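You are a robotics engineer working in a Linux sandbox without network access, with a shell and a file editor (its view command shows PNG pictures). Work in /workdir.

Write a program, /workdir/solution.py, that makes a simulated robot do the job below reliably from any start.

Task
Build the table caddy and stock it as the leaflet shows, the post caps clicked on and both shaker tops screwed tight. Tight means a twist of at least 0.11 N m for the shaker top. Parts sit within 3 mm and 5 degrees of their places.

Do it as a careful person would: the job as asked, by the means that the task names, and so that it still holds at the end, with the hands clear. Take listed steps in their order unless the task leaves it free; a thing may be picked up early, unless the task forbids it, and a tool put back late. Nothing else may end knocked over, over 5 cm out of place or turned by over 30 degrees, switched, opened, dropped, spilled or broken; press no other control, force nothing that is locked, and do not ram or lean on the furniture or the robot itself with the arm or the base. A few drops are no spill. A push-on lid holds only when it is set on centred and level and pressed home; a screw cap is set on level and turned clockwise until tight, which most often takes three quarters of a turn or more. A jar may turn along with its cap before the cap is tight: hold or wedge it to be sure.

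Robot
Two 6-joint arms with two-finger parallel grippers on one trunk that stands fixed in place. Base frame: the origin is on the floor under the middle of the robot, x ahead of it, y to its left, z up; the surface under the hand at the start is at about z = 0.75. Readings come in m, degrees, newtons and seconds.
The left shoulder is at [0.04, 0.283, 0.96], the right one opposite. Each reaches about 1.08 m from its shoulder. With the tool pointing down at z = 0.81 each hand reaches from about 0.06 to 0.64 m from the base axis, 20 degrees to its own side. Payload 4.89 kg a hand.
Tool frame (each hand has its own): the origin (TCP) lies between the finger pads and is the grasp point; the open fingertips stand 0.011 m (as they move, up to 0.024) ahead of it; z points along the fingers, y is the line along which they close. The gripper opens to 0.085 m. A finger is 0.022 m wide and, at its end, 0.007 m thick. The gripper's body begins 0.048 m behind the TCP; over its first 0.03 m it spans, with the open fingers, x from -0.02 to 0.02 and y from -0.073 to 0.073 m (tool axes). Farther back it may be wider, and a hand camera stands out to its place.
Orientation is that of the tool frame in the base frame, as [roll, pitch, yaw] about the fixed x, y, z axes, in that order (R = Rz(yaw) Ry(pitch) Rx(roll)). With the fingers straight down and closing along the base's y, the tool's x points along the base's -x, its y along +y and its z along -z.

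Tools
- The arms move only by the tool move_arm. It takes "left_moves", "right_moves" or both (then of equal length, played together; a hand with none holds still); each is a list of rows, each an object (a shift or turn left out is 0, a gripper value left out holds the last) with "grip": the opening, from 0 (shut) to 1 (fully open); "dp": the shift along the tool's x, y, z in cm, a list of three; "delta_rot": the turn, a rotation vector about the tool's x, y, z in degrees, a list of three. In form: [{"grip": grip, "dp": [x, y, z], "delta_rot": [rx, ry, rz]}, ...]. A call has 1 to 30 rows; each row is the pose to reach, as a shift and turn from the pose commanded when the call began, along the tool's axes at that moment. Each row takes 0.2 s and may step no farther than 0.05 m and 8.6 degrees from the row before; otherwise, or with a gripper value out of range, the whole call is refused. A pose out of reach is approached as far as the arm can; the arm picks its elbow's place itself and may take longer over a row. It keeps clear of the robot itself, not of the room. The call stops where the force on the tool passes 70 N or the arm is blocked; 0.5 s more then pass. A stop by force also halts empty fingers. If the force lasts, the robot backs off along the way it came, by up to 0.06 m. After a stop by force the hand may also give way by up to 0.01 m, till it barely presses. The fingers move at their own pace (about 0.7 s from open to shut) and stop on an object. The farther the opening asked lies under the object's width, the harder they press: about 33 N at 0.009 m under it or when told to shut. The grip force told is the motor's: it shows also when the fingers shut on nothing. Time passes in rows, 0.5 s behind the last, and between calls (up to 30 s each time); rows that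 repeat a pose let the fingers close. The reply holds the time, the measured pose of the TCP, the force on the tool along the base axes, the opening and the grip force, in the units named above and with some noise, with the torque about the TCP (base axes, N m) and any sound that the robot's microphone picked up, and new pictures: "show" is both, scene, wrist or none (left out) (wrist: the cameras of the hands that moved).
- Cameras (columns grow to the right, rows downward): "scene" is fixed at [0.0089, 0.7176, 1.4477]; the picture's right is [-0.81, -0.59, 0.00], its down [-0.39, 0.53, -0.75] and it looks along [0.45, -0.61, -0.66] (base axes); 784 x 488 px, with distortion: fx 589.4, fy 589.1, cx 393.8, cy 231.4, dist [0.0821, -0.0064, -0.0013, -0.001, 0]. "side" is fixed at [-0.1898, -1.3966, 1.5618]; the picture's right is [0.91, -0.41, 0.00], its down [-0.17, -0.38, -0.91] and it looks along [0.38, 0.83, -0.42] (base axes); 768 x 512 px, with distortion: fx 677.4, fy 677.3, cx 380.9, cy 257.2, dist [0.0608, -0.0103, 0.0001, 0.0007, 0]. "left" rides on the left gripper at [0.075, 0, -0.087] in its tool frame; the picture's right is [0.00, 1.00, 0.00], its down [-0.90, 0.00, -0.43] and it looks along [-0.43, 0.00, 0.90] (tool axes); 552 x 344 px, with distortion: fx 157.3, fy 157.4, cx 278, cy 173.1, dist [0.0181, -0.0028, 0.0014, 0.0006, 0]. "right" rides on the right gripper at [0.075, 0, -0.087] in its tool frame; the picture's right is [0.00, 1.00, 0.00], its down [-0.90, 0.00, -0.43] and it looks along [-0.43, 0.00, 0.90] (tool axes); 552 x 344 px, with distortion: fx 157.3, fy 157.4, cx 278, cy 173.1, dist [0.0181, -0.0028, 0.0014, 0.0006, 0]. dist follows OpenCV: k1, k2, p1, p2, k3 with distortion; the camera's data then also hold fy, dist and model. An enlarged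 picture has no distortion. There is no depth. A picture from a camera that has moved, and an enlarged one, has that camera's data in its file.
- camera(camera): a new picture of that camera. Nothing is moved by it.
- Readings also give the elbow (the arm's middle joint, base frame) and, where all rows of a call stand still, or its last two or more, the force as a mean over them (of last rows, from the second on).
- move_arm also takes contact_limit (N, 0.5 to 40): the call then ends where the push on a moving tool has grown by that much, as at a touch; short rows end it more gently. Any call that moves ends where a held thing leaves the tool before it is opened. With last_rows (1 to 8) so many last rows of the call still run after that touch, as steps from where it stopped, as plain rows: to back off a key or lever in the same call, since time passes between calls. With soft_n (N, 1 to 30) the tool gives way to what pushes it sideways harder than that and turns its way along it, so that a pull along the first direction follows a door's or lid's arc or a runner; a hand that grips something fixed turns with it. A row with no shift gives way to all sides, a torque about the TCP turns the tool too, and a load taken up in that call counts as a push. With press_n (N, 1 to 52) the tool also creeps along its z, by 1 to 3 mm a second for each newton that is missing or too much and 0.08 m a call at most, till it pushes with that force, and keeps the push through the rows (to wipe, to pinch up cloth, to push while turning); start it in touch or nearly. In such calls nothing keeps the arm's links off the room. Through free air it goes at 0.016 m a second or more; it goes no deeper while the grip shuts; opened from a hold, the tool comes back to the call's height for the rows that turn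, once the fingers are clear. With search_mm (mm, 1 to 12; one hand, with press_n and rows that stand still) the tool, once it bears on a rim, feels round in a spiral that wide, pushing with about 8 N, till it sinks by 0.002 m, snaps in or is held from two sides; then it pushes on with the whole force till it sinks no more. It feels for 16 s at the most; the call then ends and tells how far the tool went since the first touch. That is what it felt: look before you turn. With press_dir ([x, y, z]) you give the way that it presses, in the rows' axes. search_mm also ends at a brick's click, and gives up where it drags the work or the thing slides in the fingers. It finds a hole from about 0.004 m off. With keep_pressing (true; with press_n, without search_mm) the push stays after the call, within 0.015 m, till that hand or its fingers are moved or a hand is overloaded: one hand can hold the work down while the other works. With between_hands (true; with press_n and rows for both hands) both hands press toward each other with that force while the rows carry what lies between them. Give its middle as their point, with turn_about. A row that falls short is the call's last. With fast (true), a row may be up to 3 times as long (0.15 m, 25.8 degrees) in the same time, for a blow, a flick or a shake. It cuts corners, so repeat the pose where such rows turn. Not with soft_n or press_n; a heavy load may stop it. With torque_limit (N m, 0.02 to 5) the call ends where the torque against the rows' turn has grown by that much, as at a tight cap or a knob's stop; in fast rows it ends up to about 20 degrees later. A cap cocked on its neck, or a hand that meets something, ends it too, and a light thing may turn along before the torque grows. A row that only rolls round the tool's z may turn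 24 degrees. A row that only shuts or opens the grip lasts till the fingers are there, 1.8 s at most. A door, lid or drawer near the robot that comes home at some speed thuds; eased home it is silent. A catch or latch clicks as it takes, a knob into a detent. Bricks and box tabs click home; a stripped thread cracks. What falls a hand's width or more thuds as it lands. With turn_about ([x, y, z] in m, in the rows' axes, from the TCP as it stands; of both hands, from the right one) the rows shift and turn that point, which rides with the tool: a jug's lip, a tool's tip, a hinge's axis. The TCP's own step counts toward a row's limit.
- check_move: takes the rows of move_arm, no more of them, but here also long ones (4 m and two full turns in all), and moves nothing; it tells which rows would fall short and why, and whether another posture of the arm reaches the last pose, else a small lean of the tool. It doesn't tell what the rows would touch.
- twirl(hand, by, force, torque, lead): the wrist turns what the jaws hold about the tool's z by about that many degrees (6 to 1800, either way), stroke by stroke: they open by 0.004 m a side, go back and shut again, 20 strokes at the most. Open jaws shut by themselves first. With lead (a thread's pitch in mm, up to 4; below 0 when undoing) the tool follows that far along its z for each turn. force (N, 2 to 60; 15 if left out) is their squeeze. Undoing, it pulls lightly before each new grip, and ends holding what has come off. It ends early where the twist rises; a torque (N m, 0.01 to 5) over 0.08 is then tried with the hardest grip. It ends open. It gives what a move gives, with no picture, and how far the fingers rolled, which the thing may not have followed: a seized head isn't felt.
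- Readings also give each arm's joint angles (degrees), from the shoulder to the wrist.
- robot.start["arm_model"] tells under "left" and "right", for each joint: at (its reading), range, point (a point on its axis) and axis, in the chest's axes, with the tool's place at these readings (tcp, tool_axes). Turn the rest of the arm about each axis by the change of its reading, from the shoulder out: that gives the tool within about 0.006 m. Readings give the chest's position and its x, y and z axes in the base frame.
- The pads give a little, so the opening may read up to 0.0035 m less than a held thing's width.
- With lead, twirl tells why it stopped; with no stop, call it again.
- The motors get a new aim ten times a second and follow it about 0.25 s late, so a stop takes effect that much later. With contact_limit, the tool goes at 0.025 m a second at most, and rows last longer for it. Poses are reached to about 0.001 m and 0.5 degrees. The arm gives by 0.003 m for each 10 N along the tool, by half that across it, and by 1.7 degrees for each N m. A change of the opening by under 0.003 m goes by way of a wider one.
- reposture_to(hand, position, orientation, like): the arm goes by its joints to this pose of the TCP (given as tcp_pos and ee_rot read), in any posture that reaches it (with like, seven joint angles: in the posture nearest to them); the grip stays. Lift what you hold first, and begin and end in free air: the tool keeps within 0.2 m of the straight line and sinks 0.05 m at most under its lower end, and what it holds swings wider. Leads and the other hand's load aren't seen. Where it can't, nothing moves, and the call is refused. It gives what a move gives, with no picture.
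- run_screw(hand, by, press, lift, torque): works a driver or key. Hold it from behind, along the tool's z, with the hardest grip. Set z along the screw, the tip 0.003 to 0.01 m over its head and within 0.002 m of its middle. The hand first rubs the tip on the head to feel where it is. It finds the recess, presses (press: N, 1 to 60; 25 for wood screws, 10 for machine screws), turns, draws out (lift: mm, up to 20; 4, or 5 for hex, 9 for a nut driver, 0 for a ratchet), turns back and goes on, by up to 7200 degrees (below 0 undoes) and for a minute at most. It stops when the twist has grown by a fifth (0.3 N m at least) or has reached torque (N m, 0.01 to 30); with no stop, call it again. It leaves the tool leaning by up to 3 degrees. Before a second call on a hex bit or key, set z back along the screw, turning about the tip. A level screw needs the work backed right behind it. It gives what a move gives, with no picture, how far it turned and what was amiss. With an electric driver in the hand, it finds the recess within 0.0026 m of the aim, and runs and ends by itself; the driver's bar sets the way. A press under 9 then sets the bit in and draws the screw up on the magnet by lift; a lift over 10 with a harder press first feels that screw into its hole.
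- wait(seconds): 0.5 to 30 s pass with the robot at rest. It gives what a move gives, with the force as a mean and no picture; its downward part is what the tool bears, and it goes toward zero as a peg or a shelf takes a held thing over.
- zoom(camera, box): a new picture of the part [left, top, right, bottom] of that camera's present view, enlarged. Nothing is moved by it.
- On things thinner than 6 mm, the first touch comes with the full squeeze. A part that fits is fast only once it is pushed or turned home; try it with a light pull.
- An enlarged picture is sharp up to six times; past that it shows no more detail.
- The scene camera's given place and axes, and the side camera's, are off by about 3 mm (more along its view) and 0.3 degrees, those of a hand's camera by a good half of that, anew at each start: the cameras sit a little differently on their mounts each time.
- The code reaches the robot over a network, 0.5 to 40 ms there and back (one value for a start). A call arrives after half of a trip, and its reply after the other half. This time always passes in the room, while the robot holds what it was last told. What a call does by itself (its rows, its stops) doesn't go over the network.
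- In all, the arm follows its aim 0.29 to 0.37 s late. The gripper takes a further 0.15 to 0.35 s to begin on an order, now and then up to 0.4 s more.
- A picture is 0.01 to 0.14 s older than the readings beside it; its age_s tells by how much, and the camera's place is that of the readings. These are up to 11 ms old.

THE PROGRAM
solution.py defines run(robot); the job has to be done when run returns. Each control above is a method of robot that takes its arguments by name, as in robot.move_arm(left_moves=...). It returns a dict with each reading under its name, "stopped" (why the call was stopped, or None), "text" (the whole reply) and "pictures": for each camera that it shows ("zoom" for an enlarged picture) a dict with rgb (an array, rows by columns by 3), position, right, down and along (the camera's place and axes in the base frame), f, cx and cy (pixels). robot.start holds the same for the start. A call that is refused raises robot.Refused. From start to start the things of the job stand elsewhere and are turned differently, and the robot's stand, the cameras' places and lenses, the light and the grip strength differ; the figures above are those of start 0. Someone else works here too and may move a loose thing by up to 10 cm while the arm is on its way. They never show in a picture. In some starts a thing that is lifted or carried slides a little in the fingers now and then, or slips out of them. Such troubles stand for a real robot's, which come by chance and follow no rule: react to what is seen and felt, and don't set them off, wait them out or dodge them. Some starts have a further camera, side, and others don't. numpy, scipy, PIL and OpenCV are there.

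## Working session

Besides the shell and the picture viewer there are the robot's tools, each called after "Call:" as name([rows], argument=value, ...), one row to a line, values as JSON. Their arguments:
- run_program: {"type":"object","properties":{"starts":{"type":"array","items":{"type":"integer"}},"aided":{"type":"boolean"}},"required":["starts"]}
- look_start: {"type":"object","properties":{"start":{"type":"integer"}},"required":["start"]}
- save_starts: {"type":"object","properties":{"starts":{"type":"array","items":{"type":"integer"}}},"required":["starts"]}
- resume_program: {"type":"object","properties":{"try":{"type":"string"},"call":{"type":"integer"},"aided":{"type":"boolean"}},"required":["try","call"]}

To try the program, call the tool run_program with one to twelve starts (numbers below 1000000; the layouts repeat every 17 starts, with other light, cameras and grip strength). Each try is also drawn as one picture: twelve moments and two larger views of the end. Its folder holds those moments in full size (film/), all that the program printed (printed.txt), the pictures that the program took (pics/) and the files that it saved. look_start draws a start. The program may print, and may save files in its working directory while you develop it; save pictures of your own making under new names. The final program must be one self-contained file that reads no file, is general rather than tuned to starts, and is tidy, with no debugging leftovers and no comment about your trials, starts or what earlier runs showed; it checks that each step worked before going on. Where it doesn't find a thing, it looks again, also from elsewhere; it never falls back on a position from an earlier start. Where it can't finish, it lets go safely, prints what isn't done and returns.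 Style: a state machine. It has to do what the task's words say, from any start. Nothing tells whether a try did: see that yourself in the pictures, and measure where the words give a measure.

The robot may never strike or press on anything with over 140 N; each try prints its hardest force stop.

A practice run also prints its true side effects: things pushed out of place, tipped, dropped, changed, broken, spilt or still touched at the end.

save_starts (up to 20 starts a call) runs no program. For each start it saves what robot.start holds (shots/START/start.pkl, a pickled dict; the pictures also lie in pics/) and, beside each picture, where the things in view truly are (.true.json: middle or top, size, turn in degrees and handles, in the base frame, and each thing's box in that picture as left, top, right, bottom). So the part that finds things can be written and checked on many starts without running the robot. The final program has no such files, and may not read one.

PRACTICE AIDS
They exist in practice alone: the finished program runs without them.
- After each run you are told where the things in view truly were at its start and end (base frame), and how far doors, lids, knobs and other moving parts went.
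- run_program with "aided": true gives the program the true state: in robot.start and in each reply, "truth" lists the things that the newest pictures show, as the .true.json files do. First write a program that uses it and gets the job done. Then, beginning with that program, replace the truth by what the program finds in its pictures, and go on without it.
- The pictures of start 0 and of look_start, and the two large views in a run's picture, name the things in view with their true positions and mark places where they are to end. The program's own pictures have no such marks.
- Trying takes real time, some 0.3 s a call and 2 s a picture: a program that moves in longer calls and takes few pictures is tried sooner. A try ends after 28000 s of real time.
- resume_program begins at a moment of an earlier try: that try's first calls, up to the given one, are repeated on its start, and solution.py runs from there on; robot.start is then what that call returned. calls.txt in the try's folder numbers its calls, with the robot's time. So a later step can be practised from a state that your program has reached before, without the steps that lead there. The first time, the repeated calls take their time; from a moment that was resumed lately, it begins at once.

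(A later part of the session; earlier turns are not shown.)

```bash
cd /workdir && cat dev/src/80_fitter.py dev/src/90_job.py; cat dev/xd.py dev/build.py dev/lg.sh
```

```text
# ------------------------------------------------------------- fitting the parts

SLOT_LEVELS = {LONG: (55,), END: (55,), HANDLE: (27.5,), DIVIDER: (55, 27.5)}
POCKET = np.array([86, 27, 0]) * MM
PITCH, TIGHT_TWIST = 2.55 * MM, 0.18


class Fitter(Hands):
    """The joints of the caddy: slots, click caps and threads; and setting right what sits askew."""

    def strain(self, arm):
        """The upward push on a held board, and its twist in its own plane, about the TCP and about its foot."""
        normal, height = arm.load.pose[:3, 1], (arm.tcp - arm.load.pose)[:3, 3] * Z
        return np.array([arm.force[2], arm.moment @ normal, (arm.moment + np.cross(height, arm.force)) @ normal])

    def thread(self, arm, tool, level):
        """Lower a board past the level where it enters a slot, feeling round if it catches.  Gives the tool pose that fits."""
        if arm.ease(moved(tool, (level + 2) * MM * Z), 4) < 4 * MM:
            arm.hold(arm.aim)
            calm, height, catches, fitting = self.strain(arm), 2.0, 0, tool
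            while catches < 14:
                height -= 1.1
                arm.hold(moved(fitting, (level + height) * MM * Z))
                push, *twists = self.strain(arm) - calm
                if push > 2.5 or np.abs(twists).min() > 0.13:
                    height, catches = min(height + 2.6, 1.6), catches + 1
                    fitting = moved(tool, at(spin(Z, 137.5 * catches), 0.35 * math.sqrt(catches) * MM * X))
                elif height < -3:
                    return fitting
        raise Trouble(f"the {arm.load.kind.name} does not enter its slots")

    def slide_in(self, arm, tool):
        for level in SLOT_LEVELS[arm.load.kind]:
            tool = self.thread(arm, tool, level)
        self.lower(arm, tool, 6)

    def click_on(self, arm, tool):
        """Press a cap on to its stud till it is heard to snap."""
        if arm.ease(moved(tool, 0.011 * Z), 4) < 4 * MM:
            for limit in (25, 35):
                heard = len(self.link.heard)
                arm.ease(moved(tool, -0.0004 * limit * Z), limit, step=0.002)
                if any("snap" in sound or "click" in sound for sound in self.link.heard[heard:]):
                    arm.follow(tool)
                    return
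        raise Trouble("the post cap did not click on")

    def free_arc(self, arm, top, grasp, seat):
        """The tool pose at which the longest clockwise stroke begins that the hand has room for on a top, and its degrees."""
        tools = seat @ spin(Z, np.arange(0, -360, -7.5)) @ grasp.tool
        free = arm.slack(tools) > 3
        if free.any():
            free[free] = self.sweep_gap(hand(grasp.width + 0.007), tools[free], Z, (0, 0.01, 0.04), [top]) > 2.5 * MM
        lengths = [np.argmin(np.append(np.roll(free, -k), False)) for k in range(len(free))]
        return tools[np.argmax(lengths)], min(7.5 * (max(lengths) - 1), 120)

    def settings(self, arm, part, grasp, seat):
        if part.kind is not TOP:
            return super().settings(arm, part, grasp, seat)
        tool, degrees = self.free_arc(arm, part, SETTING_GRASPS[TOP][0], self.pocket_axis(seat))
        if degrees < 40 or tilt(grasp.tool) < 165 or arm.slack(moved(tool, 0.12 * Z)) < 2:
            return np.zeros((0, 4, 4)), np.zeros(0)
        tool = turned(tool, swing(at(tool @ inv(grasp.tool), Z) - at(tool @ inv(grasp.tool), 0 * Z), Z), tool[:3, 3])
        return moved(tool, seat[:3, 3] - (tool @ inv(grasp.tool))[:3, 3])[None], np.array([150 / degrees])

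    def pocket_axis(self, seat):
        """A top's seat moved to the middle of its pocket, where the pot has room to turn till it wedges."""
        x, y, z = (inv(self.base.pose) @ seat)[:3, 3]
        return self.base.pose @ shift(*np.sign((x, y, 0)) * POCKET + z * Z)

    def set_on_neck(self, arm, tool):
        """Rest a top on its pot's neck, where the thread takes it."""
        if arm.ease(moved(tool, 0.014 * Z), 3) > 4 * MM or not 0.001 < arm.ease(tool, 3, step=0.002) < 0.013:
            raise Trouble("the shaker top does not rest on its pot")
        arm.play([arm.aim] * 8, press_n=4)
        arm.follow(arm.aim)

    def stroke(self, arm, start, degrees, step):
        """Turn a top clockwise under a light press; from the first resistance on, by small steps.  Tells whether it is tight."""
        def pressed(turn, depth):
            return moved(start, -(depth + PITCH * turn / 360) * Z) @ spin(Z, turn)

        rows = [pressed(turn, 3 * MM) for turn in (0, *np.arange(0, degrees, step), degrees)]
        if arm.play([*rows, pressed(degrees, 0)], torque_limit=0.13):
            return False
        for turn in np.arange(angle_between(start, arm.tcp), degrees, 2):
            arm.hold(pressed(turn, 1.5 * MM))
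            if arm.moment[2] > TIGHT_TWIST:
                arm.hold(arm.aim)
                if arm.moment[2] > 0.8 * TIGHT_TWIST:
                    return True
        arm.follow(pressed(degrees, 0))
        return False

    def screw_tight(self, arm, pot, seat):
        """Screw the held top home, stroke by stroke.  The pot turns along at the end, till its pocket wedges it."""
        top, grasp = arm.load, SETTING_GRASPS[TOP][0]
        start, degrees = self.free_arc(arm, top, grasp, self.pocket_axis(seat))
        tight, turned_by = self.stroke(arm, arm.aim, degrees, 6), degrees
        arm.follow(moved(arm.aim, (start @ inv(grasp.tool) - top.pose)[:3, 3] * (1, 1, 0)))
        while not tight:
            if turned_by > 1300:
                raise Trouble("the shaker top does not get tight")
            arm.grip(grasp.width + 0.007)
            arm.play([blend(arm.aim, start, share) for share in np.linspace(0, 1, 2 + int(degrees / 7.5))[1:]] + [start])
            arm.grip(0)
            top.grasp = grasp
            tight, turned_by = self.stroke(arm, start, degrees, 6 if turned_by + degrees < 450 else 3), turned_by + degrees
        self.turn_back(arm, pot)

    def turn_back(self, arm, pot):
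        """With the tight top in the fingers, turn its wedged pot square again and slide it to its seat."""
        top, nominal = arm.load, self.base.pose @ pot.seat
        arm.follow(arm.tcp @ spin(Z, -2))
        view = self.peek(arm, at(pot.pose, 0.06 * Z), 0.04)
        starts = [moved(nominal, (top.pose - nominal)[:3, 3] * (1, 1, 0)) @ spin(Z, turn) for turn in range(-36, 1, 9)]
        result = best_fit(pot.kind.shape, starts, [view], freedom((1, 1, 0.3), (0.01, 0.01, 5)), self.screens(pot), (8, 5, 3))
        goal = moved(nominal @ inv(result.pose) @ arm.tcp, (result.pose - nominal)[2, 3] * Z)
        arm.follow(pose(goal[:3, :3], arm.tcp[:3, 3]), goal)

    def nudge(self, part, seat):
        """Grip a part where it stands in the caddy, and shift it to its seat."""
        plan = self.plan(part, seat)
        if plan is None:
            raise Trouble(f"the {part.kind.name} is out of place and cannot be gripped")
        self.seize(plan, part)
        goal = min(seat @ turns(part.kind) @ part.grasp.tool, key=lambda T: angle_between(T, plan.tool))
        plan.arm.ease(moved(goal, (plan.arm.aim - goal)[2, 3] * Z + 0.4 * MM * Z), 8, step=0.001)
        self.release(plan.arm)
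        self.withdraw(plan.arm)

    def drag(self, pack, seat):
        """Press two fingertips on a pack's top, and slide it to its seat."""
        error = inv(seat) @ pack.pose
        outward = 1.5 * MM * np.sign(pack.seat[1, 3]) * Y
        start = pose(error[:3, :3], error[:3, 3] * (1, 0.5, 0) + outward)
        tools = seat @ start @ spin(Z, np.array([90, 270])) @ pinch((0, 0, pack.kind.shape.high[2] / MM), 60, 0).tool
        options = [(arm, tool) for arm in self.handiest(pack.middle) for tool in tools[np.argsort(self.effort(arm, tools))]
                   if min(arm.slack(tool), arm.slack(moved(tool, 0.12 * Z))) > 2
                   and self.sweep_gap(hand(0.06), tool[None], Z, np.arange(0, 0.1, 0.016), [pack])[0] > 0.6 * MM]
        if not options:
            raise Trouble(f"the {pack.kind.name} is out of place and cannot be reached")
        arm, tool = options[0]
        self.travel(arm, self.stand_off(hand(0.06), tool, Z, 0.014), 0.06)
        if arm.ease(moved(tool, -2 * MM * Z), 3) < 7 * MM:
            arm.play([arm.aim] * 6, press_n=7)
            way = seat[:3, :3] @ (-error[:3, 3] * (1, 1, 0))
            goal = moved(turned(arm.aim, turn_between(pack.pose, seat) * Z, arm.aim[:3, 3]), way + 0.6 * MM * unit(way))
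            arm.follow(goal, step=0.001, rest=2, press_n=7)
            arm.follow(moved(arm.aim, 6 * MM * Z))
        self.withdraw(arm)


# ---------------------------------------------------------------------- the job

class Job(Fitter):
    """The state machine.  Each state is a method that does its work and returns the next state."""

    MOST_TROUBLES, MOST_FAILURES = 30, 6

    def __init__(self, robot):
        super().__init__(robot)
        self.part = self.seat = None
        self.askew, self.passed, self.troubles = [], 0, 0

    def run(self):
        state = self.survey
        while state:
            try:
                state = state()
            except Trouble as trouble:
                print(f"Trouble: {trouble}.")
                self.troubles += 1
                state = None if state == self.stop else self.recover if self.troubles < self.MOST_TROUBLES else self.stop
        self.report()

    def open_seats(self, step):
        return [(kind, seat) for kind, seat in step if not any(part.seat is seat for part in self.parts)]

    def holder(self):
        return next((arm for arm in self.arms if arm.load), None)

    def pot_under(self, seat):
        return min((part for part in self.parts if part.kind in POTS and not part.loose), key=lambda pot: norm((pot.seat - seat)[:3, 3]))

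    def target(self):
        """Where the part at hand is to go, in the base frame of the robot; None if it is only to be moved aside."""
        if self.seat is not None and self.part.kind is TOP:
            return self.pot_under(self.seat).pose @ shift(z=TIGHT * MM)
        return None if self.seat is None else self.base.pose @ self.seat

    def survey(self):
        """Find the base, and at first also all else."""
        for arm in self.arms:
            arm.follow(moved(arm.aim, max(1.12 - arm.aim[2, 3], 0) * Z))
        views, heights = self.find_base()
        if len(self.parts) > 1:
            return self.carry if self.holder() else self.choose
        self.take_stock(views, heights)
        return self.count

    def count(self):
        """Look closely at each loose part, and look again for those that are missing."""
        while suspects := [part for part in self.loose(*KIT) if not part.sure]:
            self.study(min(suspects, key=lambda part: norm(part.middle - self.handiest(part.middle)[0].aim[:3, 3])))
        for kind, number in KIT.items():
            while len(self.loose(kind)) < number:
                self.seek(kind)
        return self.choose

    def choose(self):
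        """Pick the next part and its seat, in the order of the leaflet; a step that is complete is inspected first."""
        self.part = self.seat = None
        for number, step in enumerate(STEPS):
            options = [(part, seat) for kind, seat in self.open_seats(step) for part in self.loose(kind) or [self.seek(kind)]]
            if options:
                self.part, self.seat = min(options, key=lambda option: (option[0].failures, tilt(option[0].pose) < 12))
                return self.take
            if number == self.passed:
                return self.inspect
        return self.stop

    def hindrance(self, part, target):
        """A loose part that leans on this one, or stands where this one is to go."""
        for other in self.loose(*KIT):
            leans = tilt(other.pose) > tilt(part.pose) + 12 and other.gap(part, 0.003) < 0.002
            blocks = target is not None and other.gap(Part(part.kind, target), 0.003) < 0.002
            if other is not part and (leans or blocks):
                return other
        return None

    def take(self):
        """Pick up the part at hand; if something is in the way, that is moved aside first."""
        part = self.part = self.confirm(self.part)
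        target = self.target()
        hindrance = self.hindrance(part, target)
        plan = None if hindrance else (target is not None and self.plan(part, target)) or self.detour(part, target)
        if plan:
            self.seize(plan, part)
            self.withdraw(plan.arm)
            return self.carry
        neighbours = [other for other in self.loose(*KIT) if other is not part and other.gap(part, 0.08) < 0.08]
        part.failures += 1
        if part.failures > self.MOST_FAILURES or not (hindrance or neighbours):
            raise Trouble(f"the hand cannot get at the {part.kind.name}")
        self.part, self.seat = hindrance or min(neighbours, key=lambda other: other.gap(part, 0.08)), None
        return self.take

    def carry(self):
        """Bring the part over its seat; if the grasp does not allow that, put it down or hand it over."""
        arm, part, target = self.holder(), self.part, self.target()
        if target is not None and (tool := self.setting(arm, target)) is not None:
            self.hover(arm, tool)
            return self.fit
        self.refit_load(arm)
        if (tool := self.resting(arm, part, part.grasp)) is not None:
            self.put_down(arm, tool)
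            part.failures += 1
            return self.choose
        if target is None or not (meeting := self.meeting(arm, part, part.grasp, target)):
            raise Trouble(f"the {part.kind.name} cannot be brought to its place")
        self.hand_over(arm, *meeting)
        return self.carry

    def fit(self):
        """Measure the part in the fingers, and join it to the caddy."""
        arm, part = self.holder(), self.part
        watcher = None
        if part.kind in (*BOARDS, *PACKS) or part.failures:
            watcher = self.watch(part, apply(self.base.pose, [(a * POST[0] * MM, b * POST[1] * MM, STUD * MM) for a, b in CORNERS]))
        if watcher:
            self.refit_base(self.caddy_views(watcher))
        self.refit_load(arm, watcher)
        target = self.target()
        tool = self.setting(arm, target)
        if tool is None or angle_between(tool, arm.aim) > 20:
            return self.carry
        arm.follow(moved(tool, (arm.aim - tool)[2, 3] * Z))
        if part.kind in BOARDS:
            self.slide_in(arm, tool)
        elif part.kind is CAP:
            self.click_on(arm, tool)
        elif part.kind is TOP:
            self.set_on_neck(arm, tool)
            self.screw_tight(arm, self.pot_under(self.seat), target)
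        else:
            self.lower(arm, tool)
        self.release(arm)
        part.seat, part.pose, part.failures = self.seat, self.base.pose @ self.seat, 0
        self.withdraw(arm)
        return self.choose

    def inspect(self):
        """Check the step that was just completed, and all parts in the caddy that may have shifted."""
        views, newest, self.askew = self.view_caddy(), [kind for kind, _ in STEPS[self.passed]], []
        for part in [part for part in self.parts if part.seat is not None and part.kind in (*newest, DIVIDER, *POTS, *PACKS)]:
            if not self.examine(part, views) and part.kind in newest:
                part.seat, part.sure = None, False
                raise Trouble(f"the {part.kind.name} is not on its seat")
            error = inv(self.base.pose @ part.seat) @ part.pose
            if part.kind in (DIVIDER, *POTS, *PACKS) and (norm(error[:2, 3]) > 2 * MM or abs(heading(error)) > 3):
                self.askew.append(part)
        if any(part.failures < 3 for part in self.askew):
            return self.adjust
        self.passed += 1
        return self.choose

    def adjust(self):
        """Set right the parts that the inspection found askew."""
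        for part in self.askew:
            part.failures += 1
            (self.drag if part.kind in PACKS else self.nudge)(part, self.base.pose @ part.seat)
            part.pose = self.base.pose @ part.seat
        return self.inspect

    def recover(self):
        """Get both hands clear, and put in doubt what was believed of the part at hand."""
        for arm in self.arms:
            if arm.load and not arm.load.loose:
                self.release(arm)
            arm.grip(0 if arm.load else min(arm.width + 0.006, OPEN))
            self.withdraw(arm)
        if self.part:
            self.part.failures += 1
            self.part.sure = bool(self.holder())
            if self.part.failures > self.MOST_FAILURES:
                return self.stop
        if not self.base.sure:
            return self.survey
        if self.holder():
            return self.carry
        return self.take if self.part in self.parts and self.part.loose else self.choose

    def stop(self):
        """Put down whatever is held, and draw both hands clear."""
        for arm in self.arms:
            if arm.load:
                tool = self.resting(arm, arm.load, arm.load.grasp)
                if tool is not None:
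                    self.hover(arm, tool)
                arm.ease(moved(arm.aim, (TABLE - arm.load.hull[:, 2].min() - 0.003) * Z), 3)
                self.release(arm)
            self.withdraw(arm)
        for arm in self.arms:
            self.park(arm)

    def report(self):
        undone = [f"a {kind.name} is not fitted" for step in STEPS for kind, _ in self.open_seats(step)]
        undone += [f"a {part.kind.name} may be askew" for part in self.askew]
        print("Not done: " + "; ".join(undone) + "." if undone else "The caddy is built and stocked.")


def run(robot):
    Job(robot).run()
import pickle, time, glob, io, os, sys, gzip, traceback
np.set_printoptions(precision=2,suppress=True,linewidth=200)
def desc(T): return '(%.1f %.1f %.1f) yaw %.1f tilt %.1f'%(*(T[:3,3]*1000),heading(T),tilt(T))
def upright(x,y,z,yaw): return shift(x,y,z)@spin(Z,yaw)
def rel(A,B):
    D=inv(A)@B; return 'd=(%.1f %.1f %.1f) r=(%.1f %.1f %.1f)'%(*(D[:3,3]*1e3),*np.degrees(turn_between(np.eye(4),D)))
def fm(a): return 'F=%s M=%s w=%.1f'%(a.force,a.moment,a.width*1e3)
def said(L): return ' | '.join(s for s in L.readings['text'].split('\n') if not s.startswith(('left_','right_','clock','chest','left joints','right joints')))[:300]
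G={'n':0,'t0':time.time(),'link':None,'quiet':False}
def log(*a):
    if G['quiet']: return print(*a)
    with open('log.txt','a') as f: print(*a,file=f)
_print=print
def print(*a,**k):
    if 'file' not in k and not G['quiet']: log('!!',G['n'],*a); a=(G['n'],)+a
    _print(*a,**k)
_call=Link.call
def call(self,name,**k):
    G['n']+=1; G['link']=self; r=_call(self,name,**k)
    for s in r['text'].splitlines():
        if s.startswith('heard'): log('!! sound',G['n'],s)
    return r
Link.call=call
STATIC={k:v for k,v in globals().items() if isinstance(v,(Kind,Shape))}
STATIC.update({k+'.shape':v.shape for k,v in list(STATIC.items()) if isinstance(v,Kind)})
STATIC.update({'seat%d_%d'%(i,j):s for i,st in enumerate(STEPS) for j,(k,s) in enumerate(st)})
CLASSES={k:v for k,v in globals().items() if isinstance(v,type) and v.__module__==Kind.__module__}
def dump(path,obj,extra={}):
    ids={id(v):k for k,v in {**STATIC,**CLASSES}.items()}; ids.update(extra)
    class P(pickle.Pickler):
        def persistent_id(self,o):
            if isinstance(o,Shape) and id(o) not in ids: return ('finger',int(round(2e3*(o.solids[-8][0][1]-o.solids[-8][1][1]+.0)*1)) if False else [w for w in FING if FING[w] is o][0])
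            return ids.get(id(o))
    os.makedirs(os.path.dirname(path),exist_ok=True)
    with gzip.open(path,'wb',1) as f: P(f).dump(obj)
FING={}
_fs=finger_shape
def finger_shape(w): FING[w]=_fs(w); return FING[w]
def undump(path,robot=None):
    G['dir']=os.path.dirname(os.path.dirname(path))
    class U(pickle.Unpickler):
        def persistent_load(self,k): return finger_shape(k[1]) if isinstance(k,tuple) else {'robot':robot,'none':None,**STATIC,**CLASSES}[k]
    return U(gzip.open(path,'rb')).load()
_vi=View.__init__
def vi(self,*a,**k): _vi(self,*a,**k); self.n=G['n']-G.get('n0',0)*0
View.__init__=vi
View.__getstate__=lambda self:{k:v for k,v in self.__dict__.items() if k not in('rgb','tone','hues','grain','_maps')}
def vs(self,d):
    from PIL import Image
    self.__dict__.update(d); self._maps={}; self.rgb=np.array(Image.open(G['dir']+'/pics/%03d_zoom.png'%self.n).convert('RGB'))
    self.tone=cv2.GaussianBlur(np.sqrt(self.rgb.astype(np.float32)+8),(0,0),0.8)
View.__setstate__=vs
_play=Arm.play
def play(self,poses,width=None,**o):
    want=poses[-1]; L=self.link; ok='exc'
    try: ok=_play(self,poses,width,**o); return ok
    finally: log('   ',G['n'],'%.1f'%L.readings['clock'],self.name[0],len(poses),'' if width is None else 'w%.0f'%(width*1e3),' '.join('%s=%.3g'%(k[:7],v) for k,v in o.items()),ok,(self.tcp[:3,3]*1e3).round(1),'err',((self.tcp-want)[:3,3]*1e3).round(1),np.degrees(turn_between(want,self.tcp)).round(1),fm(self),said(L)[:140])
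Arm.play=play
def kname(sh): return [k for k,v in STATIC.items() if v is sh][0][:-6]
def recorded(name):
    f=globals()[name]
    def g(*a,**k):
        r=f(*a,**k); who=sys._getframe(1).f_code.co_name
        if who in('study','still_there','refit_base','refit_load','examine','turn_back','calibrate'):
            sh=a[0].shape if isinstance(a[0],Kind) else a[0]; T=a[1][0] if isinstance(a[1],list) else a[1]; G['k']=G.get('k',0)+1
            log(' >',G['n'],who,kname(sh),'sup %.2f n %d'%(r.support,r.count),rel(T,r.pose),desc(r.pose),'col %.2f'%colouring(a[0],r.pose,a[2]) if name=='identify' else '')
            if not G['quiet']: dump('./rec/%04d_%s_%s_%d.pkl'%(G['n'],who,kname(sh),G['k']),(name,a,k,r))
        return r
    globals()[name]=g
for name in('fit','best_fit','identify'): recorded(name)
_detect=detect
def detect(kind,*a):
    r=_detect(kind,*a); log(' > detect',kind.name,' '.join('%.2f(%.0f %.0f t%.0f)'%(s,*at(T,kind.shape.middle)[:2]*1e3,tilt(T)) for s,T in r[:6]))
    if not G['quiet']: G['k']=G.get('k',0)+1; dump('./rec/%04d_detect_%s_%d.pkl'%(G['n'],kname(kind.shape),G['k']),('detect',(kind,a[0],a[1].astype(np.float16),*a[2:]),{},r))
    return r
def staged(name):
    f=getattr(Job,name)
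    def g(self):
        L=self.link; log('==',G['n'],name,'%.0fs'%L.readings['clock'],'real %.0f cpu %.0f'%(time.time()-G['t0'],time.process_time()),self.part.kind.name if self.part else '')
        if G['n'] and not G['quiet']:
            L.readings.pop('pictures',None); L.readings.pop('truth',None)
            dump('./ck/%04d_%s_%.1f.pkl'%(G['n'],name,L.readings['clock']),(self,name,G['n']),{id(L.robot):'robot',id(self.world.room):'none',id(self.world.clutter):'none'})
        return f(self)
    setattr(Job,name,g)
for name in 'survey count choose take carry fit inspect adjust recover stop'.split(): staged(name)
_seize=Hands.seize
def seize(self,plan,part):
    log(' > seize',part.kind.name,plan.arm.name,'cost %.1f open %.0f'%(plan.cost,plan.opening*1e3),'tool',desc(plan.tool),'grasp',desc(plan.grasp.tool)); return _seize(self,plan,part)
Hands.seize=seize
def restore(path,robot=None):
    job,name,n=undump(path,robot); job.world.note_relief(); G['n']=n
    return job,name
def run(robot):
    if robot.start['clock']>1:
        want=open('/workdir/dev/resume.txt').read().split()
        path=[f for w in want for f in glob.glob('/workdir/runs/%s*/ck/%04d_%s*_%.1f.pkl'%(w.split(':')[0],int(w.split(':')[1]),w.split(':')[2],robot.start['clock']))][0]
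        job,name=restore(path,robot); _print('resume',path)
        def first():
            del job.survey; return getattr(job,name)
        job.survey=first
    else: job=Job(robot)
    try: job.run()
    finally:
        b=job.base.pose
        log('END %.0fs real %.0f cpu %.0f'%(job.link.readings['clock'],time.time()-G['t0'],time.process_time()),'base',desc(b))
        for p in job.parts:
            if p.seat is not None: log('  final',p.kind.name,rel(b@p.seat,p.pose))
import glob,sys
src=''.join(open(f).read() for f in sorted(glob.glob('/workdir/dev/src/*.py')))
src=src.rstrip('\n')+'\n'
open('/workdir/dev/sol.py','w').write(src)
if len(sys.argv)>1:
    tail='' if sys.argv[1]=='final' else '\n\n'+''.join(open(f'/workdir/dev/{a}.py').read()+'\n' for a in sys.argv[1:])
    open('/workdir/solution.py','w').write(src+tail)
print(src.count('\n'),'lines')
#!/bin/bash
# lg.sh RUN from to : log lines for call range
awk -v a=$2 -v b=$3 '{n=0; for(i=1;i<=3;i++) if($i ~ /^[0-9]+$/){n=$i;break} if(n) last=n; if(last>=a && last<=b) print}' /workdir/runs/$1*/log.txt | sed -e 's/  */ /g' -e 's/\[ /[/g' -e 's/stopped in row \([0-9]*\) ([a-z]* hand): /STOP\1 /' -e 's/the force on the tool changed by as much.*/touch/' | cut -c1-${4:-190}
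```

```bash
cd /workdir && ls runs/034_start0 | head -20; ls runs/034_start0/film; grep -v "^    " runs/034_start0/log.txt | awk '{print}' | sed -n '60,200p' | cut -c1-170
```

```text
calls.txt
ck
film
film.png
log.txt
pics
printed.txt
rec
solution.py
00_0s.png
01_56s.png
02_130s.png
03_208s.png
04_327s.png
05_451s.png
06_692s.png
07_901s.png
08_1118s.png
09_1378s.png
10_1613s.png
11_1953s.png
 > 212 still_there END sup 0.88 n 64 d=(-0.4 -0.1 0.0) r=(0.0 -0.0 0.0) (359.6 359.4 757.6) yaw -4.6 tilt 0.1 
== 216 carry 318s real 242 cpu 53 end board
== 217 fit 322s real 246 cpu 53 end board
 > 220 refit_base BASE sup 0.61 n 909 d=(-0.3 0.8 0.0) r=(0.0 0.0 -0.1) (481.3 126.5 749.6) yaw -90.3 tilt 0.0 
 > 222 refit_load END sup 0.75 n 127 d=(-0.0 0.1 -0.4) r=(0.1 0.0 -0.1) (481.1 14.9 856.7) yaw -0.4 tilt 0.4 
== 233 choose 346s real 270 cpu 58 end board
== 233 take 346s real 270 cpu 58 end board
 > 237 study END sup 0.69 n 175 d=(-0.2 0.3 -0.1) r=(0.1 -0.0 -0.0) (495.5 348.6 757.4) yaw -4.6 tilt 0.0 col 0.81
 > seize end board left cost 2.6 open 19 tool (495.5 348.6 812.9) yaw 175.4 tilt 180.0 grasp (0.0 0.0 55.4) yaw 180.0 tilt 180.0
 > 239 still_there END sup 0.82 n 66 d=(-0.2 -0.2 0.0) r=(0.0 -0.0 -0.0) (495.3 348.4 757.5) yaw -4.6 tilt 0.1 
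== 243 carry 362s real 280 cpu 59 end board
== 244 fit 365s real 282 cpu 59 end board
 > 247 refit_base BASE sup 0.60 n 912 d=(-0.4 0.0 0.0) r=(0.0 0.0 -0.0) (481.3 126.9 749.6) yaw -90.4 tilt 0.0 
 > 249 refit_load END sup 0.66 n 153 d=(1.5 -0.3 0.7) r=(0.1 -0.2 -0.1) (483.3 240.3 859.2) yaw -0.4 tilt 0.5 
== 260 choose 386s real 300 cpu 59 end board
== 260 inspect 386s real 300 cpu 59 
 > 266 refit_base BASE sup 0.52 n 998 d=(0.4 -1.0 -0.0) r=(0.0 0.0 0.0) (480.3 126.6 749.6) yaw -90.3 tilt 0.0 
 > 266 examine END sup 0.77 n 256 d=(0.3 -0.6 -0.5) r=(-0.1 0.0 -0.1) (479.9 11.9 767.1) yaw -0.4 tilt 0.1 
 > 266 examine END sup 0.75 n 132 d=(-0.6 0.6 -0.2) r=(0.0 -0.0 -0.0) (480.3 241.1 767.4) yaw -0.4 tilt 0.0 
== 266 choose 390s real 304 cpu 60 
== 266 take 390s real 304 cpu 60 handle
 > 270 study HANDLE sup 0.68 n 613 d=(-0.8 0.2 -0.6) r=(2.0 0.0 -0.1) (437.4 482.6 756.9) yaw -4.6 tilt 2.0 col 0.90
 > seize handle left cost 3.1 open 19 tool (437.1 478.0 887.3) yaw 175.4 tilt 178.0 grasp (0.0 0.0 130.4) yaw 180.0 tilt 180.0
 > 272 still_there HANDLE sup 0.71 n 102 d=(0.3 1.2 0.0) r=(0.6 0.0 0.2) (437.8 483.8 757.0) yaw -4.4 tilt 2.6 
== 276 carry 409s real 315 cpu 61 handle
== 277 fit 413s real 319 cpu 61 handle
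 > 280 refit_base BASE sup 0.55 n 633 d=(-0.6 0.8 0.0) r=(0.0 0.0 -0.0) (481.1 127.2 749.6) yaw -90.3 tilt 0.0 
 > 282 refit_load HANDLE sup 0.68 n 450 d=(0.3 0.2 -0.3) r=(0.2 -0.3 0.1) (478.8 127.1 852.0) yaw -90.1 tilt 0.5 
!! 293 Trouble: the handle does not go down to its place.
== 293 recover 431s real 336 cpu 61 handle
== 297 carry 437s real 341 cpu 62 handle
== 298 fit 438s real 342 cpu 62 handle
 > 301 refit_base BASE sup 0.54 n 641 d=(-0.2 0.2 -0.0) r=(0.0 0.0 -0.0) (481.3 127.4 749.6) yaw -90.4 tilt 0.1 
 > 303 refit_load HANDLE sup 0.70 n 451 d=(-2.4 -0.0 0.2) r=(0.0 1.4 0.0) (481.8 127.9 850.1) yaw -90.0 tilt 1.4 
!! 325 Trouble: the handle does not go down to its place.
== 325 recover 470s real 373 cpu 62 handle
== 329 carry 476s real 378 cpu 62 handle
== 330 fit 478s real 379 cpu 63 handle
 > 333 refit_base BASE sup 0.55 n 646 d=(-0.2 -0.4 0.0) r=(0.0 0.0 -0.0) (480.9 127.6 749.6) yaw -90.4 tilt 0.1 
 > 335 refit_load HANDLE sup 0.71 n 454 d=(-1.3 -0.3 0.8) r=(-0.0 0.7 -0.0) (481.8 128.6 851.9) yaw -90.3 tilt 0.9 
== 355 choose 510s real 407 cpu 63 handle
== 355 inspect 510s real 407 cpu 63 
 > 361 refit_base BASE sup 0.55 n 871 d=(0.1 -0.9 -0.0) r=(-0.0 -0.0 0.0) (480.0 127.4 749.6) yaw -90.4 tilt 0.1 
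 > 361 examine HANDLE sup 0.64 n 852 d=(0.1 -0.3 -0.2) r=(-0.2 -0.0 -0.3) (479.7 127.3 767.4) yaw -90.7 tilt 0.2 
== 361 choose 514s real 411 cpu 64 
== 361 take 514s real 411 cpu 64 divider
 > 365 study DIVIDER sup 0.77 n 210 d=(-0.3 0.1 -0.4) r=(-0.0 -0.0 0.0) (356.4 316.3 757.2) yaw -4.5 tilt 0.0 col 0.79
 > seize divider left cost 2.9 open 19 tool (382.2 314.3 814.5) yaw 175.4 tilt 160.0 grasp (25.8 0.0 57.3) yaw 180.0 tilt 160.0
 > 367 still_there DIVIDER sup 0.70 n 44 d=(0.1 0.0 -0.0) r=(-0.0 0.0 -0.1) (356.5 316.4 757.2) yaw -4.6 tilt 0.1 
!! 368 Trouble: the hand met something on its way to the divider.
== 368 recover 526s real 418 cpu 64 divider
== 372 take 532s real 421 cpu 64 divider
 > 376 study DIVIDER sup 0.84 n 163 d=(0.0 0.1 0.2) r=(0.1 -0.0 -0.0) (356.5 316.4 757.4) yaw -4.6 tilt 0.0 col 0.62
 > seize divider left cost 3.0 open 19 tool (382.2 314.4 814.7) yaw 175.4 tilt 160.0 grasp (25.8 0.0 57.3) yaw 180.0 tilt 160.0
 > 378 still_there DIVIDER sup 0.70 n 44 d=(-0.1 0.2 -0.0) r=(0.1 -0.0 -0.1) (356.4 316.6 757.4) yaw -4.6 tilt 0.1 
== 382 carry 547s real 430 cpu 65 divider
== 383 fit 551s real 433 cpu 65 divider
 > 386 refit_base BASE sup 0.54 n 622 d=(-0.4 0.9 -0.0) r=(0.0 0.0 0.0) (481.0 127.8 749.6) yaw -90.4 tilt 0.1 
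 > 388 refit_load DIVIDER sup 0.77 n 143 d=(0.5 0.2 0.2) r=(0.4 0.1 -0.2) (479.4 68.0 937.0) yaw -0.8 tilt 0.4 
== 406 choose 585s real 462 cpu 66 divider
== 406 take 585s real 462 cpu 66 divider
 > 410 study DIVIDER sup 0.83 n 162 d=(-0.4 0.2 -0.2) r=(0.1 -0.0 -0.1) (491.9 305.7 757.4) yaw -4.6 tilt 0.1 col 0.61
 > seize divider left cost 3.1 open 19 tool (517.7 303.5 814.6) yaw 175.4 tilt 160.0 grasp (25.8 0.0 57.3) yaw 180.0 tilt 160.0
 > 412 still_there DIVIDER sup 0.72 n 44 d=(-0.0 0.3 -0.0) r=(0.0 0.0 -0.0) (491.9 306.0 757.4) yaw -4.6 tilt 0.1 
== 416 carry 601s real 472 cpu 66 divider
== 417 fit 604s real 474 cpu 67 divider
 > 420 refit_base BASE sup 0.57 n 676 d=(0.1 0.1 -0.0) r=(0.0 0.0 -0.0) (481.0 127.7 749.6) yaw -90.4 tilt 0.1 
 > 422 refit_load DIVIDER sup 0.72 n 157 d=(1.1 0.1 0.4) r=(0.4 -0.2 -0.3) (481.6 186.6 937.0) yaw -0.8 tilt 0.3 
== 440 choose 638s real 500 cpu 67 divider
== 440 inspect 638s real 500 cpu 67 
 > 446 refit_base BASE sup 0.50 n 1092 d=(0.7 -0.7 0.1) r=(0.0 -0.0 -0.0) (480.3 126.9 749.7) yaw -90.4 tilt 0.1 
 > 446 examine DIVIDER sup 0.81 n 127 d=(1.0 0.4 -0.2) r=(-0.0 0.0 -0.1) (480.9 68.8 767.6) yaw -0.4 tilt 0.1 
 > 446 examine DIVIDER sup 0.83 n 353 d=(-0.7 0.8 0.4) r=(-0.1 -0.0 0.4) (479.9 186.3 768.1) yaw 0.0 tilt 0.1 
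== 446 choose 643s real 505 cpu 68 
== 446 take 643s real 505 cpu 68 post cap
 > seize post cap right cost 3.3 open 38 tool (581.8 -78.5 780.3) yaw -179.1 tilt 180.0 grasp (0.0 0.0 30.7) yaw 180.0 tilt 180.0
 > 448 still_there CAP sup 0.00 n 0 d=(0.0 0.0 0.0) r=(0.0 0.0 0.0) (581.8 -78.5 749.7) yaw 105.9 tilt 0.0 
== 452 carry 657s real 514 cpu 68 post cap
== 454 fit 664s real 522 cpu 69 post cap
 > 455 refit_load CAP sup 0.72 n 54 d=(-1.2 -0.6 -0.0) r=(-0.1 -0.0 -0.0) (427.9 239.0 859.4) yaw 89.5 tilt 0.5 
!! sound 458 heard: snap
== 461 choose 675s real 532 cpu 69 post cap
== 461 take 675s real 532 cpu 69 post cap
 > seize post cap right cost 3.2 open 38 tool (427.0 -363.0 779.9) yaw -134.9 tilt 180.0 grasp (0.0 0.0 30.7) yaw 180.0 tilt 180.0
 > 463 still_there CAP sup 0.91 n 63 d=(-0.2 0.2 0.0) r=(0.0 0.0 -0.5) (426.7 -363.0 749.3) yaw 44.6 tilt 0.0 
!! 464 Trouble: the hand met something on its way to the post cap.
== 464 recover 685s real 537 cpu 70 post cap
== 468 take 690s real 540 cpu 70 post cap
 > 472 study CAP sup 0.82 n 125 d=(-0.2 0.0 0.3) r=(-0.0 0.0 -25.5) (426.8 -363.1 749.6) yaw 19.6 tilt 0.0 col 0.96
 > seize post cap right cost 2.7 open 38 tool (426.8 -363.1 780.2) yaw -130.4 tilt 180.0 grasp (0.0 0.0 30.7) yaw 180.0 tilt 180.0
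 > 474 still_there CAP sup 0.91 n 63 d=(-0.3 -0.3 0.0) r=(0.0 0.0 -0.5) (426.6 -363.4 749.6) yaw 19.1 tilt 0.0 
!! 475 Trouble: the hand met something on its way to the post cap.
== 475 recover 701s real 547 cpu 71 post cap
== 479 take 706s real 550 cpu 71 post cap
 > 483 study CAP sup 0.82 n 124 d=(-0.0 0.0 -0.0) r=(-0.0 -0.0 10.9) (426.8 -363.1 749.6) yaw 30.5 tilt 0.0 col 0.95
 > seize post cap right cost 2.7 open 38 tool (426.8 -363.1 780.2) yaw -149.5 tilt 180.0 grasp (0.0 0.0 30.7) yaw 180.0 tilt 180.0
 > 485 still_there CAP sup 0.92 n 63 d=(-0.4 -0.2 0.0) r=(0.0 0.0 0.1) (426.6 -363.4 749.6) yaw 30.6 tilt 0.0 
== 489 carry 721s real 559 cpu 72 post cap
== 491 fit 729s real 567 cpu 72 post cap
 > 494 refit_base BASE sup 0.62 n 453 d=(-0.7 -0.4 -0.0) r=(-0.0 -0.0 0.2) (479.9 127.6 749.7) yaw -90.2 tilt 0.1 
 > 496 refit_load CAP sup 0.74 n 47 d=(-1.0 -0.3 0.6) r=(0.1 0.0 -0.0) (537.3 240.7 859.8) yaw -165.1 tilt 0.4 
!! sound 499 heard: snap
== 502 choose 744s real 584 cpu 73 post cap
== 502 take 744s real 584 cpu 73 post cap
 > seize post cap right cost 3.0 open 38 tool (263.7 -129.8 779.9) yaw -13.6 tilt 180.0 grasp (0.0 0.0 30.7) yaw 180.0 tilt 180.0
 > 506 still_there CAP sup 0.88 n 64 d=(0.3 -0.5 0.0) r=(0.0 0.0 0.0) (264.2 -129.5 749.3) yaw 91.4 tilt 0.0 
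!! 507 Trouble: the hand met something on its way to the post cap.
== 507 recover 763s real 593 cpu 74 post cap
== 511 take 768s real 595 cpu 74 post cap
 > 515 study CAP sup 0.62 n 126 d=(0.3 -0.4 -0.1) r=(0.0 -0.0 58.1) (264.0 -129.5 749.2) yaw 149.5 tilt 0.0 col 0.94
 > seize post cap right cost 2.7 open 38 tool (264.0 -129.5 779.8) yaw -15.5 tilt 180.0 grasp (0.0 0.0 30.7) yaw 180.0 tilt 180.0
 > 517 still_there CAP sup 0.88 n 63 d=(0.2 -0.2 0.0) r=(0.0 0.0 -0.0) (264.0 -129.2 749.2) yaw 149.4 tilt 0.0 
== 521 carry 783s real 605 cpu 75 post cap
== 522 fit 786s real 608 cpu 75 post cap
 > 525 refit_base BASE sup 0.60 n 312 d=(0.1 0.3 -0.1) r=(-0.0 -0.0 0.1) (480.2 127.5 749.7) yaw -90.1 tilt 0.1 
 > 527 refit_load CAP sup 0.70 n 97 d=(-0.1 -0.3 0.2) r=(0.1 0.1 -0.0) (425.7 12.7 858.1) yaw 134.8 tilt 0.2 
!! sound 530 heard: snap
== 533 choose 800s real 621 cpu 75 post cap
== 533 take 800s real 621 cpu 75 post cap
 > seize post cap right cost 2.8 open 38 tool (480.6 -353.5 780.2) yaw -153.4 tilt 180.0 grasp (0.0 0.0 30.7) yaw 180.0 tilt 180.0
 > 535 still_there CAP sup 0.89 n 64 d=(-0.6 -0.4 0.0) r=(0.0 0.0 -0.2) (480.0 -354.0 749.6) yaw 11.4 tilt 0.0 
== 539 carry 812s real 628 cpu 76 post cap
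== 540 fit 817s real 633 cpu 76 post cap
 > 541 refit_load CAP sup 0.70 n 53 d=(-1.3 -0.1 0.3) r=(0.1 -0.1 -0.0) (533.3 13.0 858.9) yaw 74.9 tilt 0.3 
!! sound 544 heard: snap
== 547 choose 829s real 645 cpu 76 post cap
== 547 inspect 829s real 645 cpu 76 
 > 554 refit_base BASE sup 0.50 n 619 d=(0.3 0.1 -0.1) r=(-0.0 0.0 -0.1) (480.3 127.2 749.6) yaw -90.2 tilt 0.1 
 > 554 examine DIVIDER sup 0.74 n 201 d=(2.4 0.2 0.8) r=(0.0 -0.0 -0.1) (482.5 68.9 768.4) yaw -0.2 tilt 0.1 
 > 554 examine DIVIDER sup 0.76 n 130 d=(-1.5 0.5 0.6) r=(0.1 0.0 0.3) (478.9 186.2 768.2) yaw 0.2 tilt 0.1 
 > 554 examine CAP sup 0.74 n 126 d=(0.1 -0.0 0.1) r=(0.0 -0.0 -2.4) (426.0 241.2 822.7) yaw -92.6 tilt 0.1 
 > 554 examine CAP sup 0.60 n 93 d=(-0.2 0.2 -0.1) r=(-0.0 -0.0 -2.4) (535.2 241.2 822.5) yaw -92.5 tilt 0.1 
 > 554 examine CAP sup 0.70 n 128 d=(0.3 0.5 0.5) r=(0.0 0.0 -3.2) (425.9 13.0 822.9) yaw -93.3 tilt 0.1 
 > 554 examine CAP sup 0.70 n 159 d=(0.0 0.7 0.5) r=(0.0 0.0 -9.5) (535.0 13.0 823.1) yaw -99.7 tilt 0.1 
== 554 adjust 838s real 652 cpu 77 
 > seize divider left cost 4.6 open 19 tool (508.2 68.8 825.7) yaw 179.8 tilt 160.1 grasp (25.8 0.0 57.3) yaw 180.0 tilt 160.0
 > 556 still_there DIVIDER sup 0.69 n 38 d=(-0.9 -0.3 -0.0) r=(0.0 0.0 0.1) (481.6 68.7 768.4) yaw -0.1 tilt 0.1 
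== 562 inspect 856s real 664 cpu 78 
 > 568 refit_base BASE sup 0.47 n 752 d=(0.2 0.3 0.0) r=(-0.0 0.0 0.3) (480.5 127.0 749.6) yaw -89.9 tilt 0.1 
 > 568 examine DIVIDER sup 0.78 n 266 d=(-1.0 0.1 -0.5) r=(0.0 -0.0 -0.2) (479.7 68.6 767.1) yaw -0.1 tilt 0.1 
 > 568 examine DIVIDER sup 0.71 n 142 d=(-0.5 0.1 0.6) r=(0.0 -0.0 0.1) (479.9 185.6 768.2) yaw 0.3 tilt 0.1 
```

View /workdir/start0/pics/000_scene.png

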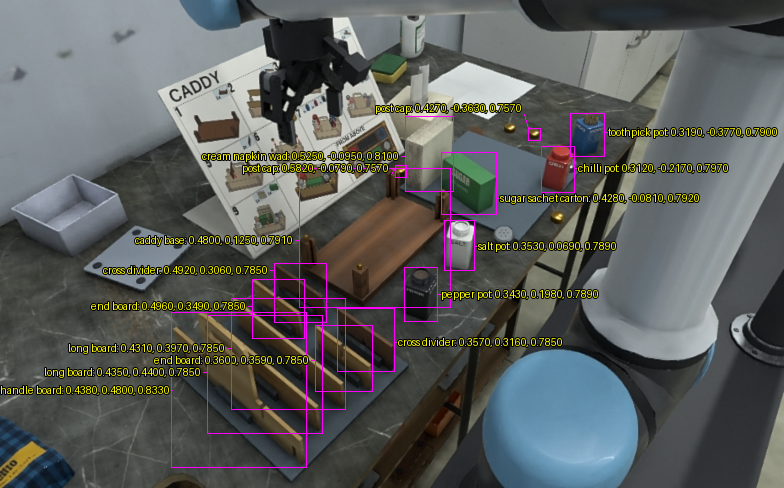

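```bash
cd /workdir && dev/lg.sh 034 366 372 220; dev/lg.sh 034 462 468 220; dev/lg.sh 034 474 476 220;dev/lg.sh 034 506 508 220; dev/lg.sh 034 582 586 220;  dev/lg.sh 034 753 757 220
```

```text
 366 521.8 l 8 w19 True [408.1 313.1 880. ] err [2.1 0.6 -0.2] [0. 0.1 -0.1] F=[0.4 -0.2 0.5] M=[0. -0.01 0. ] w=18.8 
 > 367 still_there DIVIDER sup 0.70 n 44 d=(0.1 0.0 -0.0) r=(-0.0 0.0 -0.1) (356.5 316.4 757.2) yaw -4.6 tilt 0.1 
 368 526.1 l 18 contact=4 True [380.5 312.6 813.7] err [-1.7 -1.7 -0.8] [0. 0.1 -0.1] F=[0.6 0.4 0.6] M=[-0.04 0.03 0. ] w=18.8 
!! 368 Trouble: the hand met something on its way to the divider.
== 368 recover 526s real 418 cpu 64 divider
 369 527.4 l 1 w25 True [380.6 312.6 813.7] err [-0.2 -0.3 -0.1] [0. 0. -0.] F=[-0.1 -0.7 0.2] M=[0.02 0.06 0. ] w=25.2 
 370 529.6 l 7 True [380.3 313.1 881.4] err [-0.5 0.2 1.6] [-0. -0.1 -0. ] F=[1.5 0.1 -0.9] M=[-0.05 -0.02 -0.01] w=25.2 
 371 530.4 r 1 w85 True [690.4 -90.1 1094.9] err [0. -0. 0.8] [-0.1 -0.1 -0. ] F=[0.8 -0.2 0.2] M=[0. 0.01 -0.01] w=85.4 
 372 531.5 r 2 True [690.4 -90.1 1094.9] err [0. -0. 0.8] [-0.1 -0.1 -0. ] F=[-0.4 -0.4 -0.5] M=[0.01 0.06 0. ] w=85.4 
== 372 take 532s real 421 cpu 64 divider
 462 680.4 r 23 w38 True [427.3 -365.5 850.2] err [0.3 -2.5 0.3] [0.1 -0.1 -0.1] F=[0.3 -0.3 0.7] M=[0.02 0.01 0.01] w=38.4 
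 > 463 still_there CAP sup 0.91 n 63 d=(-0.2 0.2 0.0) r=(0.0 0.0 -0.5) (426.7 -363.0 749.3) yaw 44.6 tilt 0.0 
 464 684.8 r 18 contact=4 True [426.4 -360.3 780.7] err [-0.6 2.7 0.8] [0.1 -0. -0.1] F=[0.1 0.1 0.2] M=[-0.01 0.02 0. ] w=38.4 
!! 464 Trouble: the hand met something on its way to the post cap.
== 464 recover 685s real 537 cpu 70 post cap
 465 686.0 l 1 w16 True [379.7 550.7 1102.3] err [-0.1 0.3 0.3] [0.3 0.2 0. ] F=[0. 0. 0.2] M=[-0.03 -0.01 0.01] w=16.0 
 466 687.2 l 2 True [379.7 550.7 1102.3] err [-0.1 0.3 0.3] [0.3 0.2 0. ] F=[-0.5 -0.1 -0.4] M=[0.03 -0.01 -0.02] w=16.0 
 467 688.5 r 1 w44 True [426.4 -360.3 780.8] err [-0.1 0.4 0.2] [-0.3 0.3 -0. ] F=[0.6 0.7 0.5] M=[0.01 0. 0.03] w=44.6 
 468 690.0 r 4 True [426.3 -360.2 810.2] err [-0.2 0.5 -0.4] [-0.3 0.3 -0. ] F=[0.1 0.5 -0.3] M=[-0.01 0.02 -0.02] w=44.6 
== 468 take 690s real 540 cpu 70 post cap
 > 474 still_there CAP sup 0.91 n 63 d=(-0.3 -0.3 0.0) r=(0.0 0.0 -0.5) (426.6 -363.4 749.6) yaw 19.1 tilt 0.0 
 475 701.2 r 19 contact=4 True [429.4 -363.9 779. ] err [2.6 -0.8 -1.2] [0.1 -0.2 -0.3] F=[0.4 -0.2 -0.9] M=[0.04 -0.02 0. ] w=38.0 
!! 475 Trouble: the hand met something on its way to the post cap.
== 475 recover 701s real 547 cpu 71 post cap
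 476 702.2 l 1 w22 True [379.7 550.7 1102.3] err [-0.1 0.3 0.3] [0.3 0.2 0. ] F=[0.5 -0.1 0.4] M=[-0.02 0.02 -0.03] w=21.8 
 > 506 still_there CAP sup 0.88 n 64 d=(0.3 -0.5 0.0) r=(0.0 0.0 0.0) (264.2 -129.5 749.3) yaw 91.4 tilt 0.0 
 507 762.9 r 18 contact=4 True [262.3 -126.8 780. ] err [-1.4 3. 0.1] [0.2 -0.1 -0.1] F=[-0.3 -1. -0.5] M=[-0.01 -0.02 -0.03] w=38.1 
!! 507 Trouble: the hand met something on its way to the post cap.
== 507 recover 763s real 593 cpu 74 post cap
 508 764.0 l 1 w28 True [284.4 161.4 1022.8] err [-0.1 0.2 -0.1] [0. 0. 0.1] F=[0. 1.1 0.4] M=[0.02 0. 0.01] w=27.9 
 582 896.8 r 11 w55 True [310.1 -217.4 904.4] err [-1.7 0.2 -2.8] [-0.3 0.2 -0. ] F=[-0.5 0.5 -0.5] M=[0.04 -0.04 0. ] w=55.3 
 > 583 still_there CHILLI sup 0.60 n 136 d=(0.0 0.1 0.0) r=(0.4 0.0 -0.1) (311.9 -217.2 757.6) yaw -83.1 tilt 0.4 
 584 901.0 r 17 contact=4 True [313.4 -218.6 839.2] err [1.6 -1.2 2. ] [0.1 -0.2 -0.1] F=[-0.5 -0.5 0.3] M=[0.01 -0.02 0.01] w=55.3 
!! 584 Trouble: the hand met something on its way to the chilli pot.
== 584 recover 901s real 695 cpu 81 chilli pot
 585 902.0 l 1 w52 True [453.9 212.9 979.6] err [-0. 0.1 -0.2] [0. 0. 0.] F=[-0.1 -0.1 -1.2] M=[0.01 0. 0. ] w=52.5 
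 586 903.2 l 2 True [453.8 212.7 985.7] err [-0.1 -0.1 -0.1] [0. 0. 0.] F=[-0.7 -0.1 0.1] M=[-0.01 -0.04 0.03] w=52.5 
 753 1274.5 l 26 w49 True [313.6 -285.6 856.6] err [-0.4 -3.4 -0.3] [0.1 0.2 0.2] F=[0.6 0.7 -0.8] M=[0.01 0.03 -0.01] w=49.2 
 > 754 still_there TOP sup 0.69 n 113 d=(0.0 0.1 0.0) r=(0.0 -0.0 1.9) (313.9 -282.2 757.4) yaw -173.0 tilt 0.1 
 755 1278.8 l 18 contact=4 True [311.6 -280.4 785.8] err [-2.4 1.8 -1.1] [0.2 0.2 0.2] F=[0. 0.1 0.6] M=[0.04 -0.01 -0.01] w=49.2 
!! 755 Trouble: the hand met something on its way to the shaker top.
== 755 recover 1279s real 1063 cpu 95 shaker top
 756 1279.9 l 1 w55 True [311.5 -280.3 785.8] err [-0.5 0.4 -0.2] [-0.4 -0.3 0. ] F=[0.2 -0.7 -0.6] M=[-0.03 -0.03 0.01] w=55.5 
 757 1281.9 l 6 True [311.1 -281.7 839.6] err [-0.9 -1. -0.4] [-0.4 -0.3 0. ] F=[0.3 -0.3 -0.5] M=[0.02 0.01 0.01] w=55.5 
```

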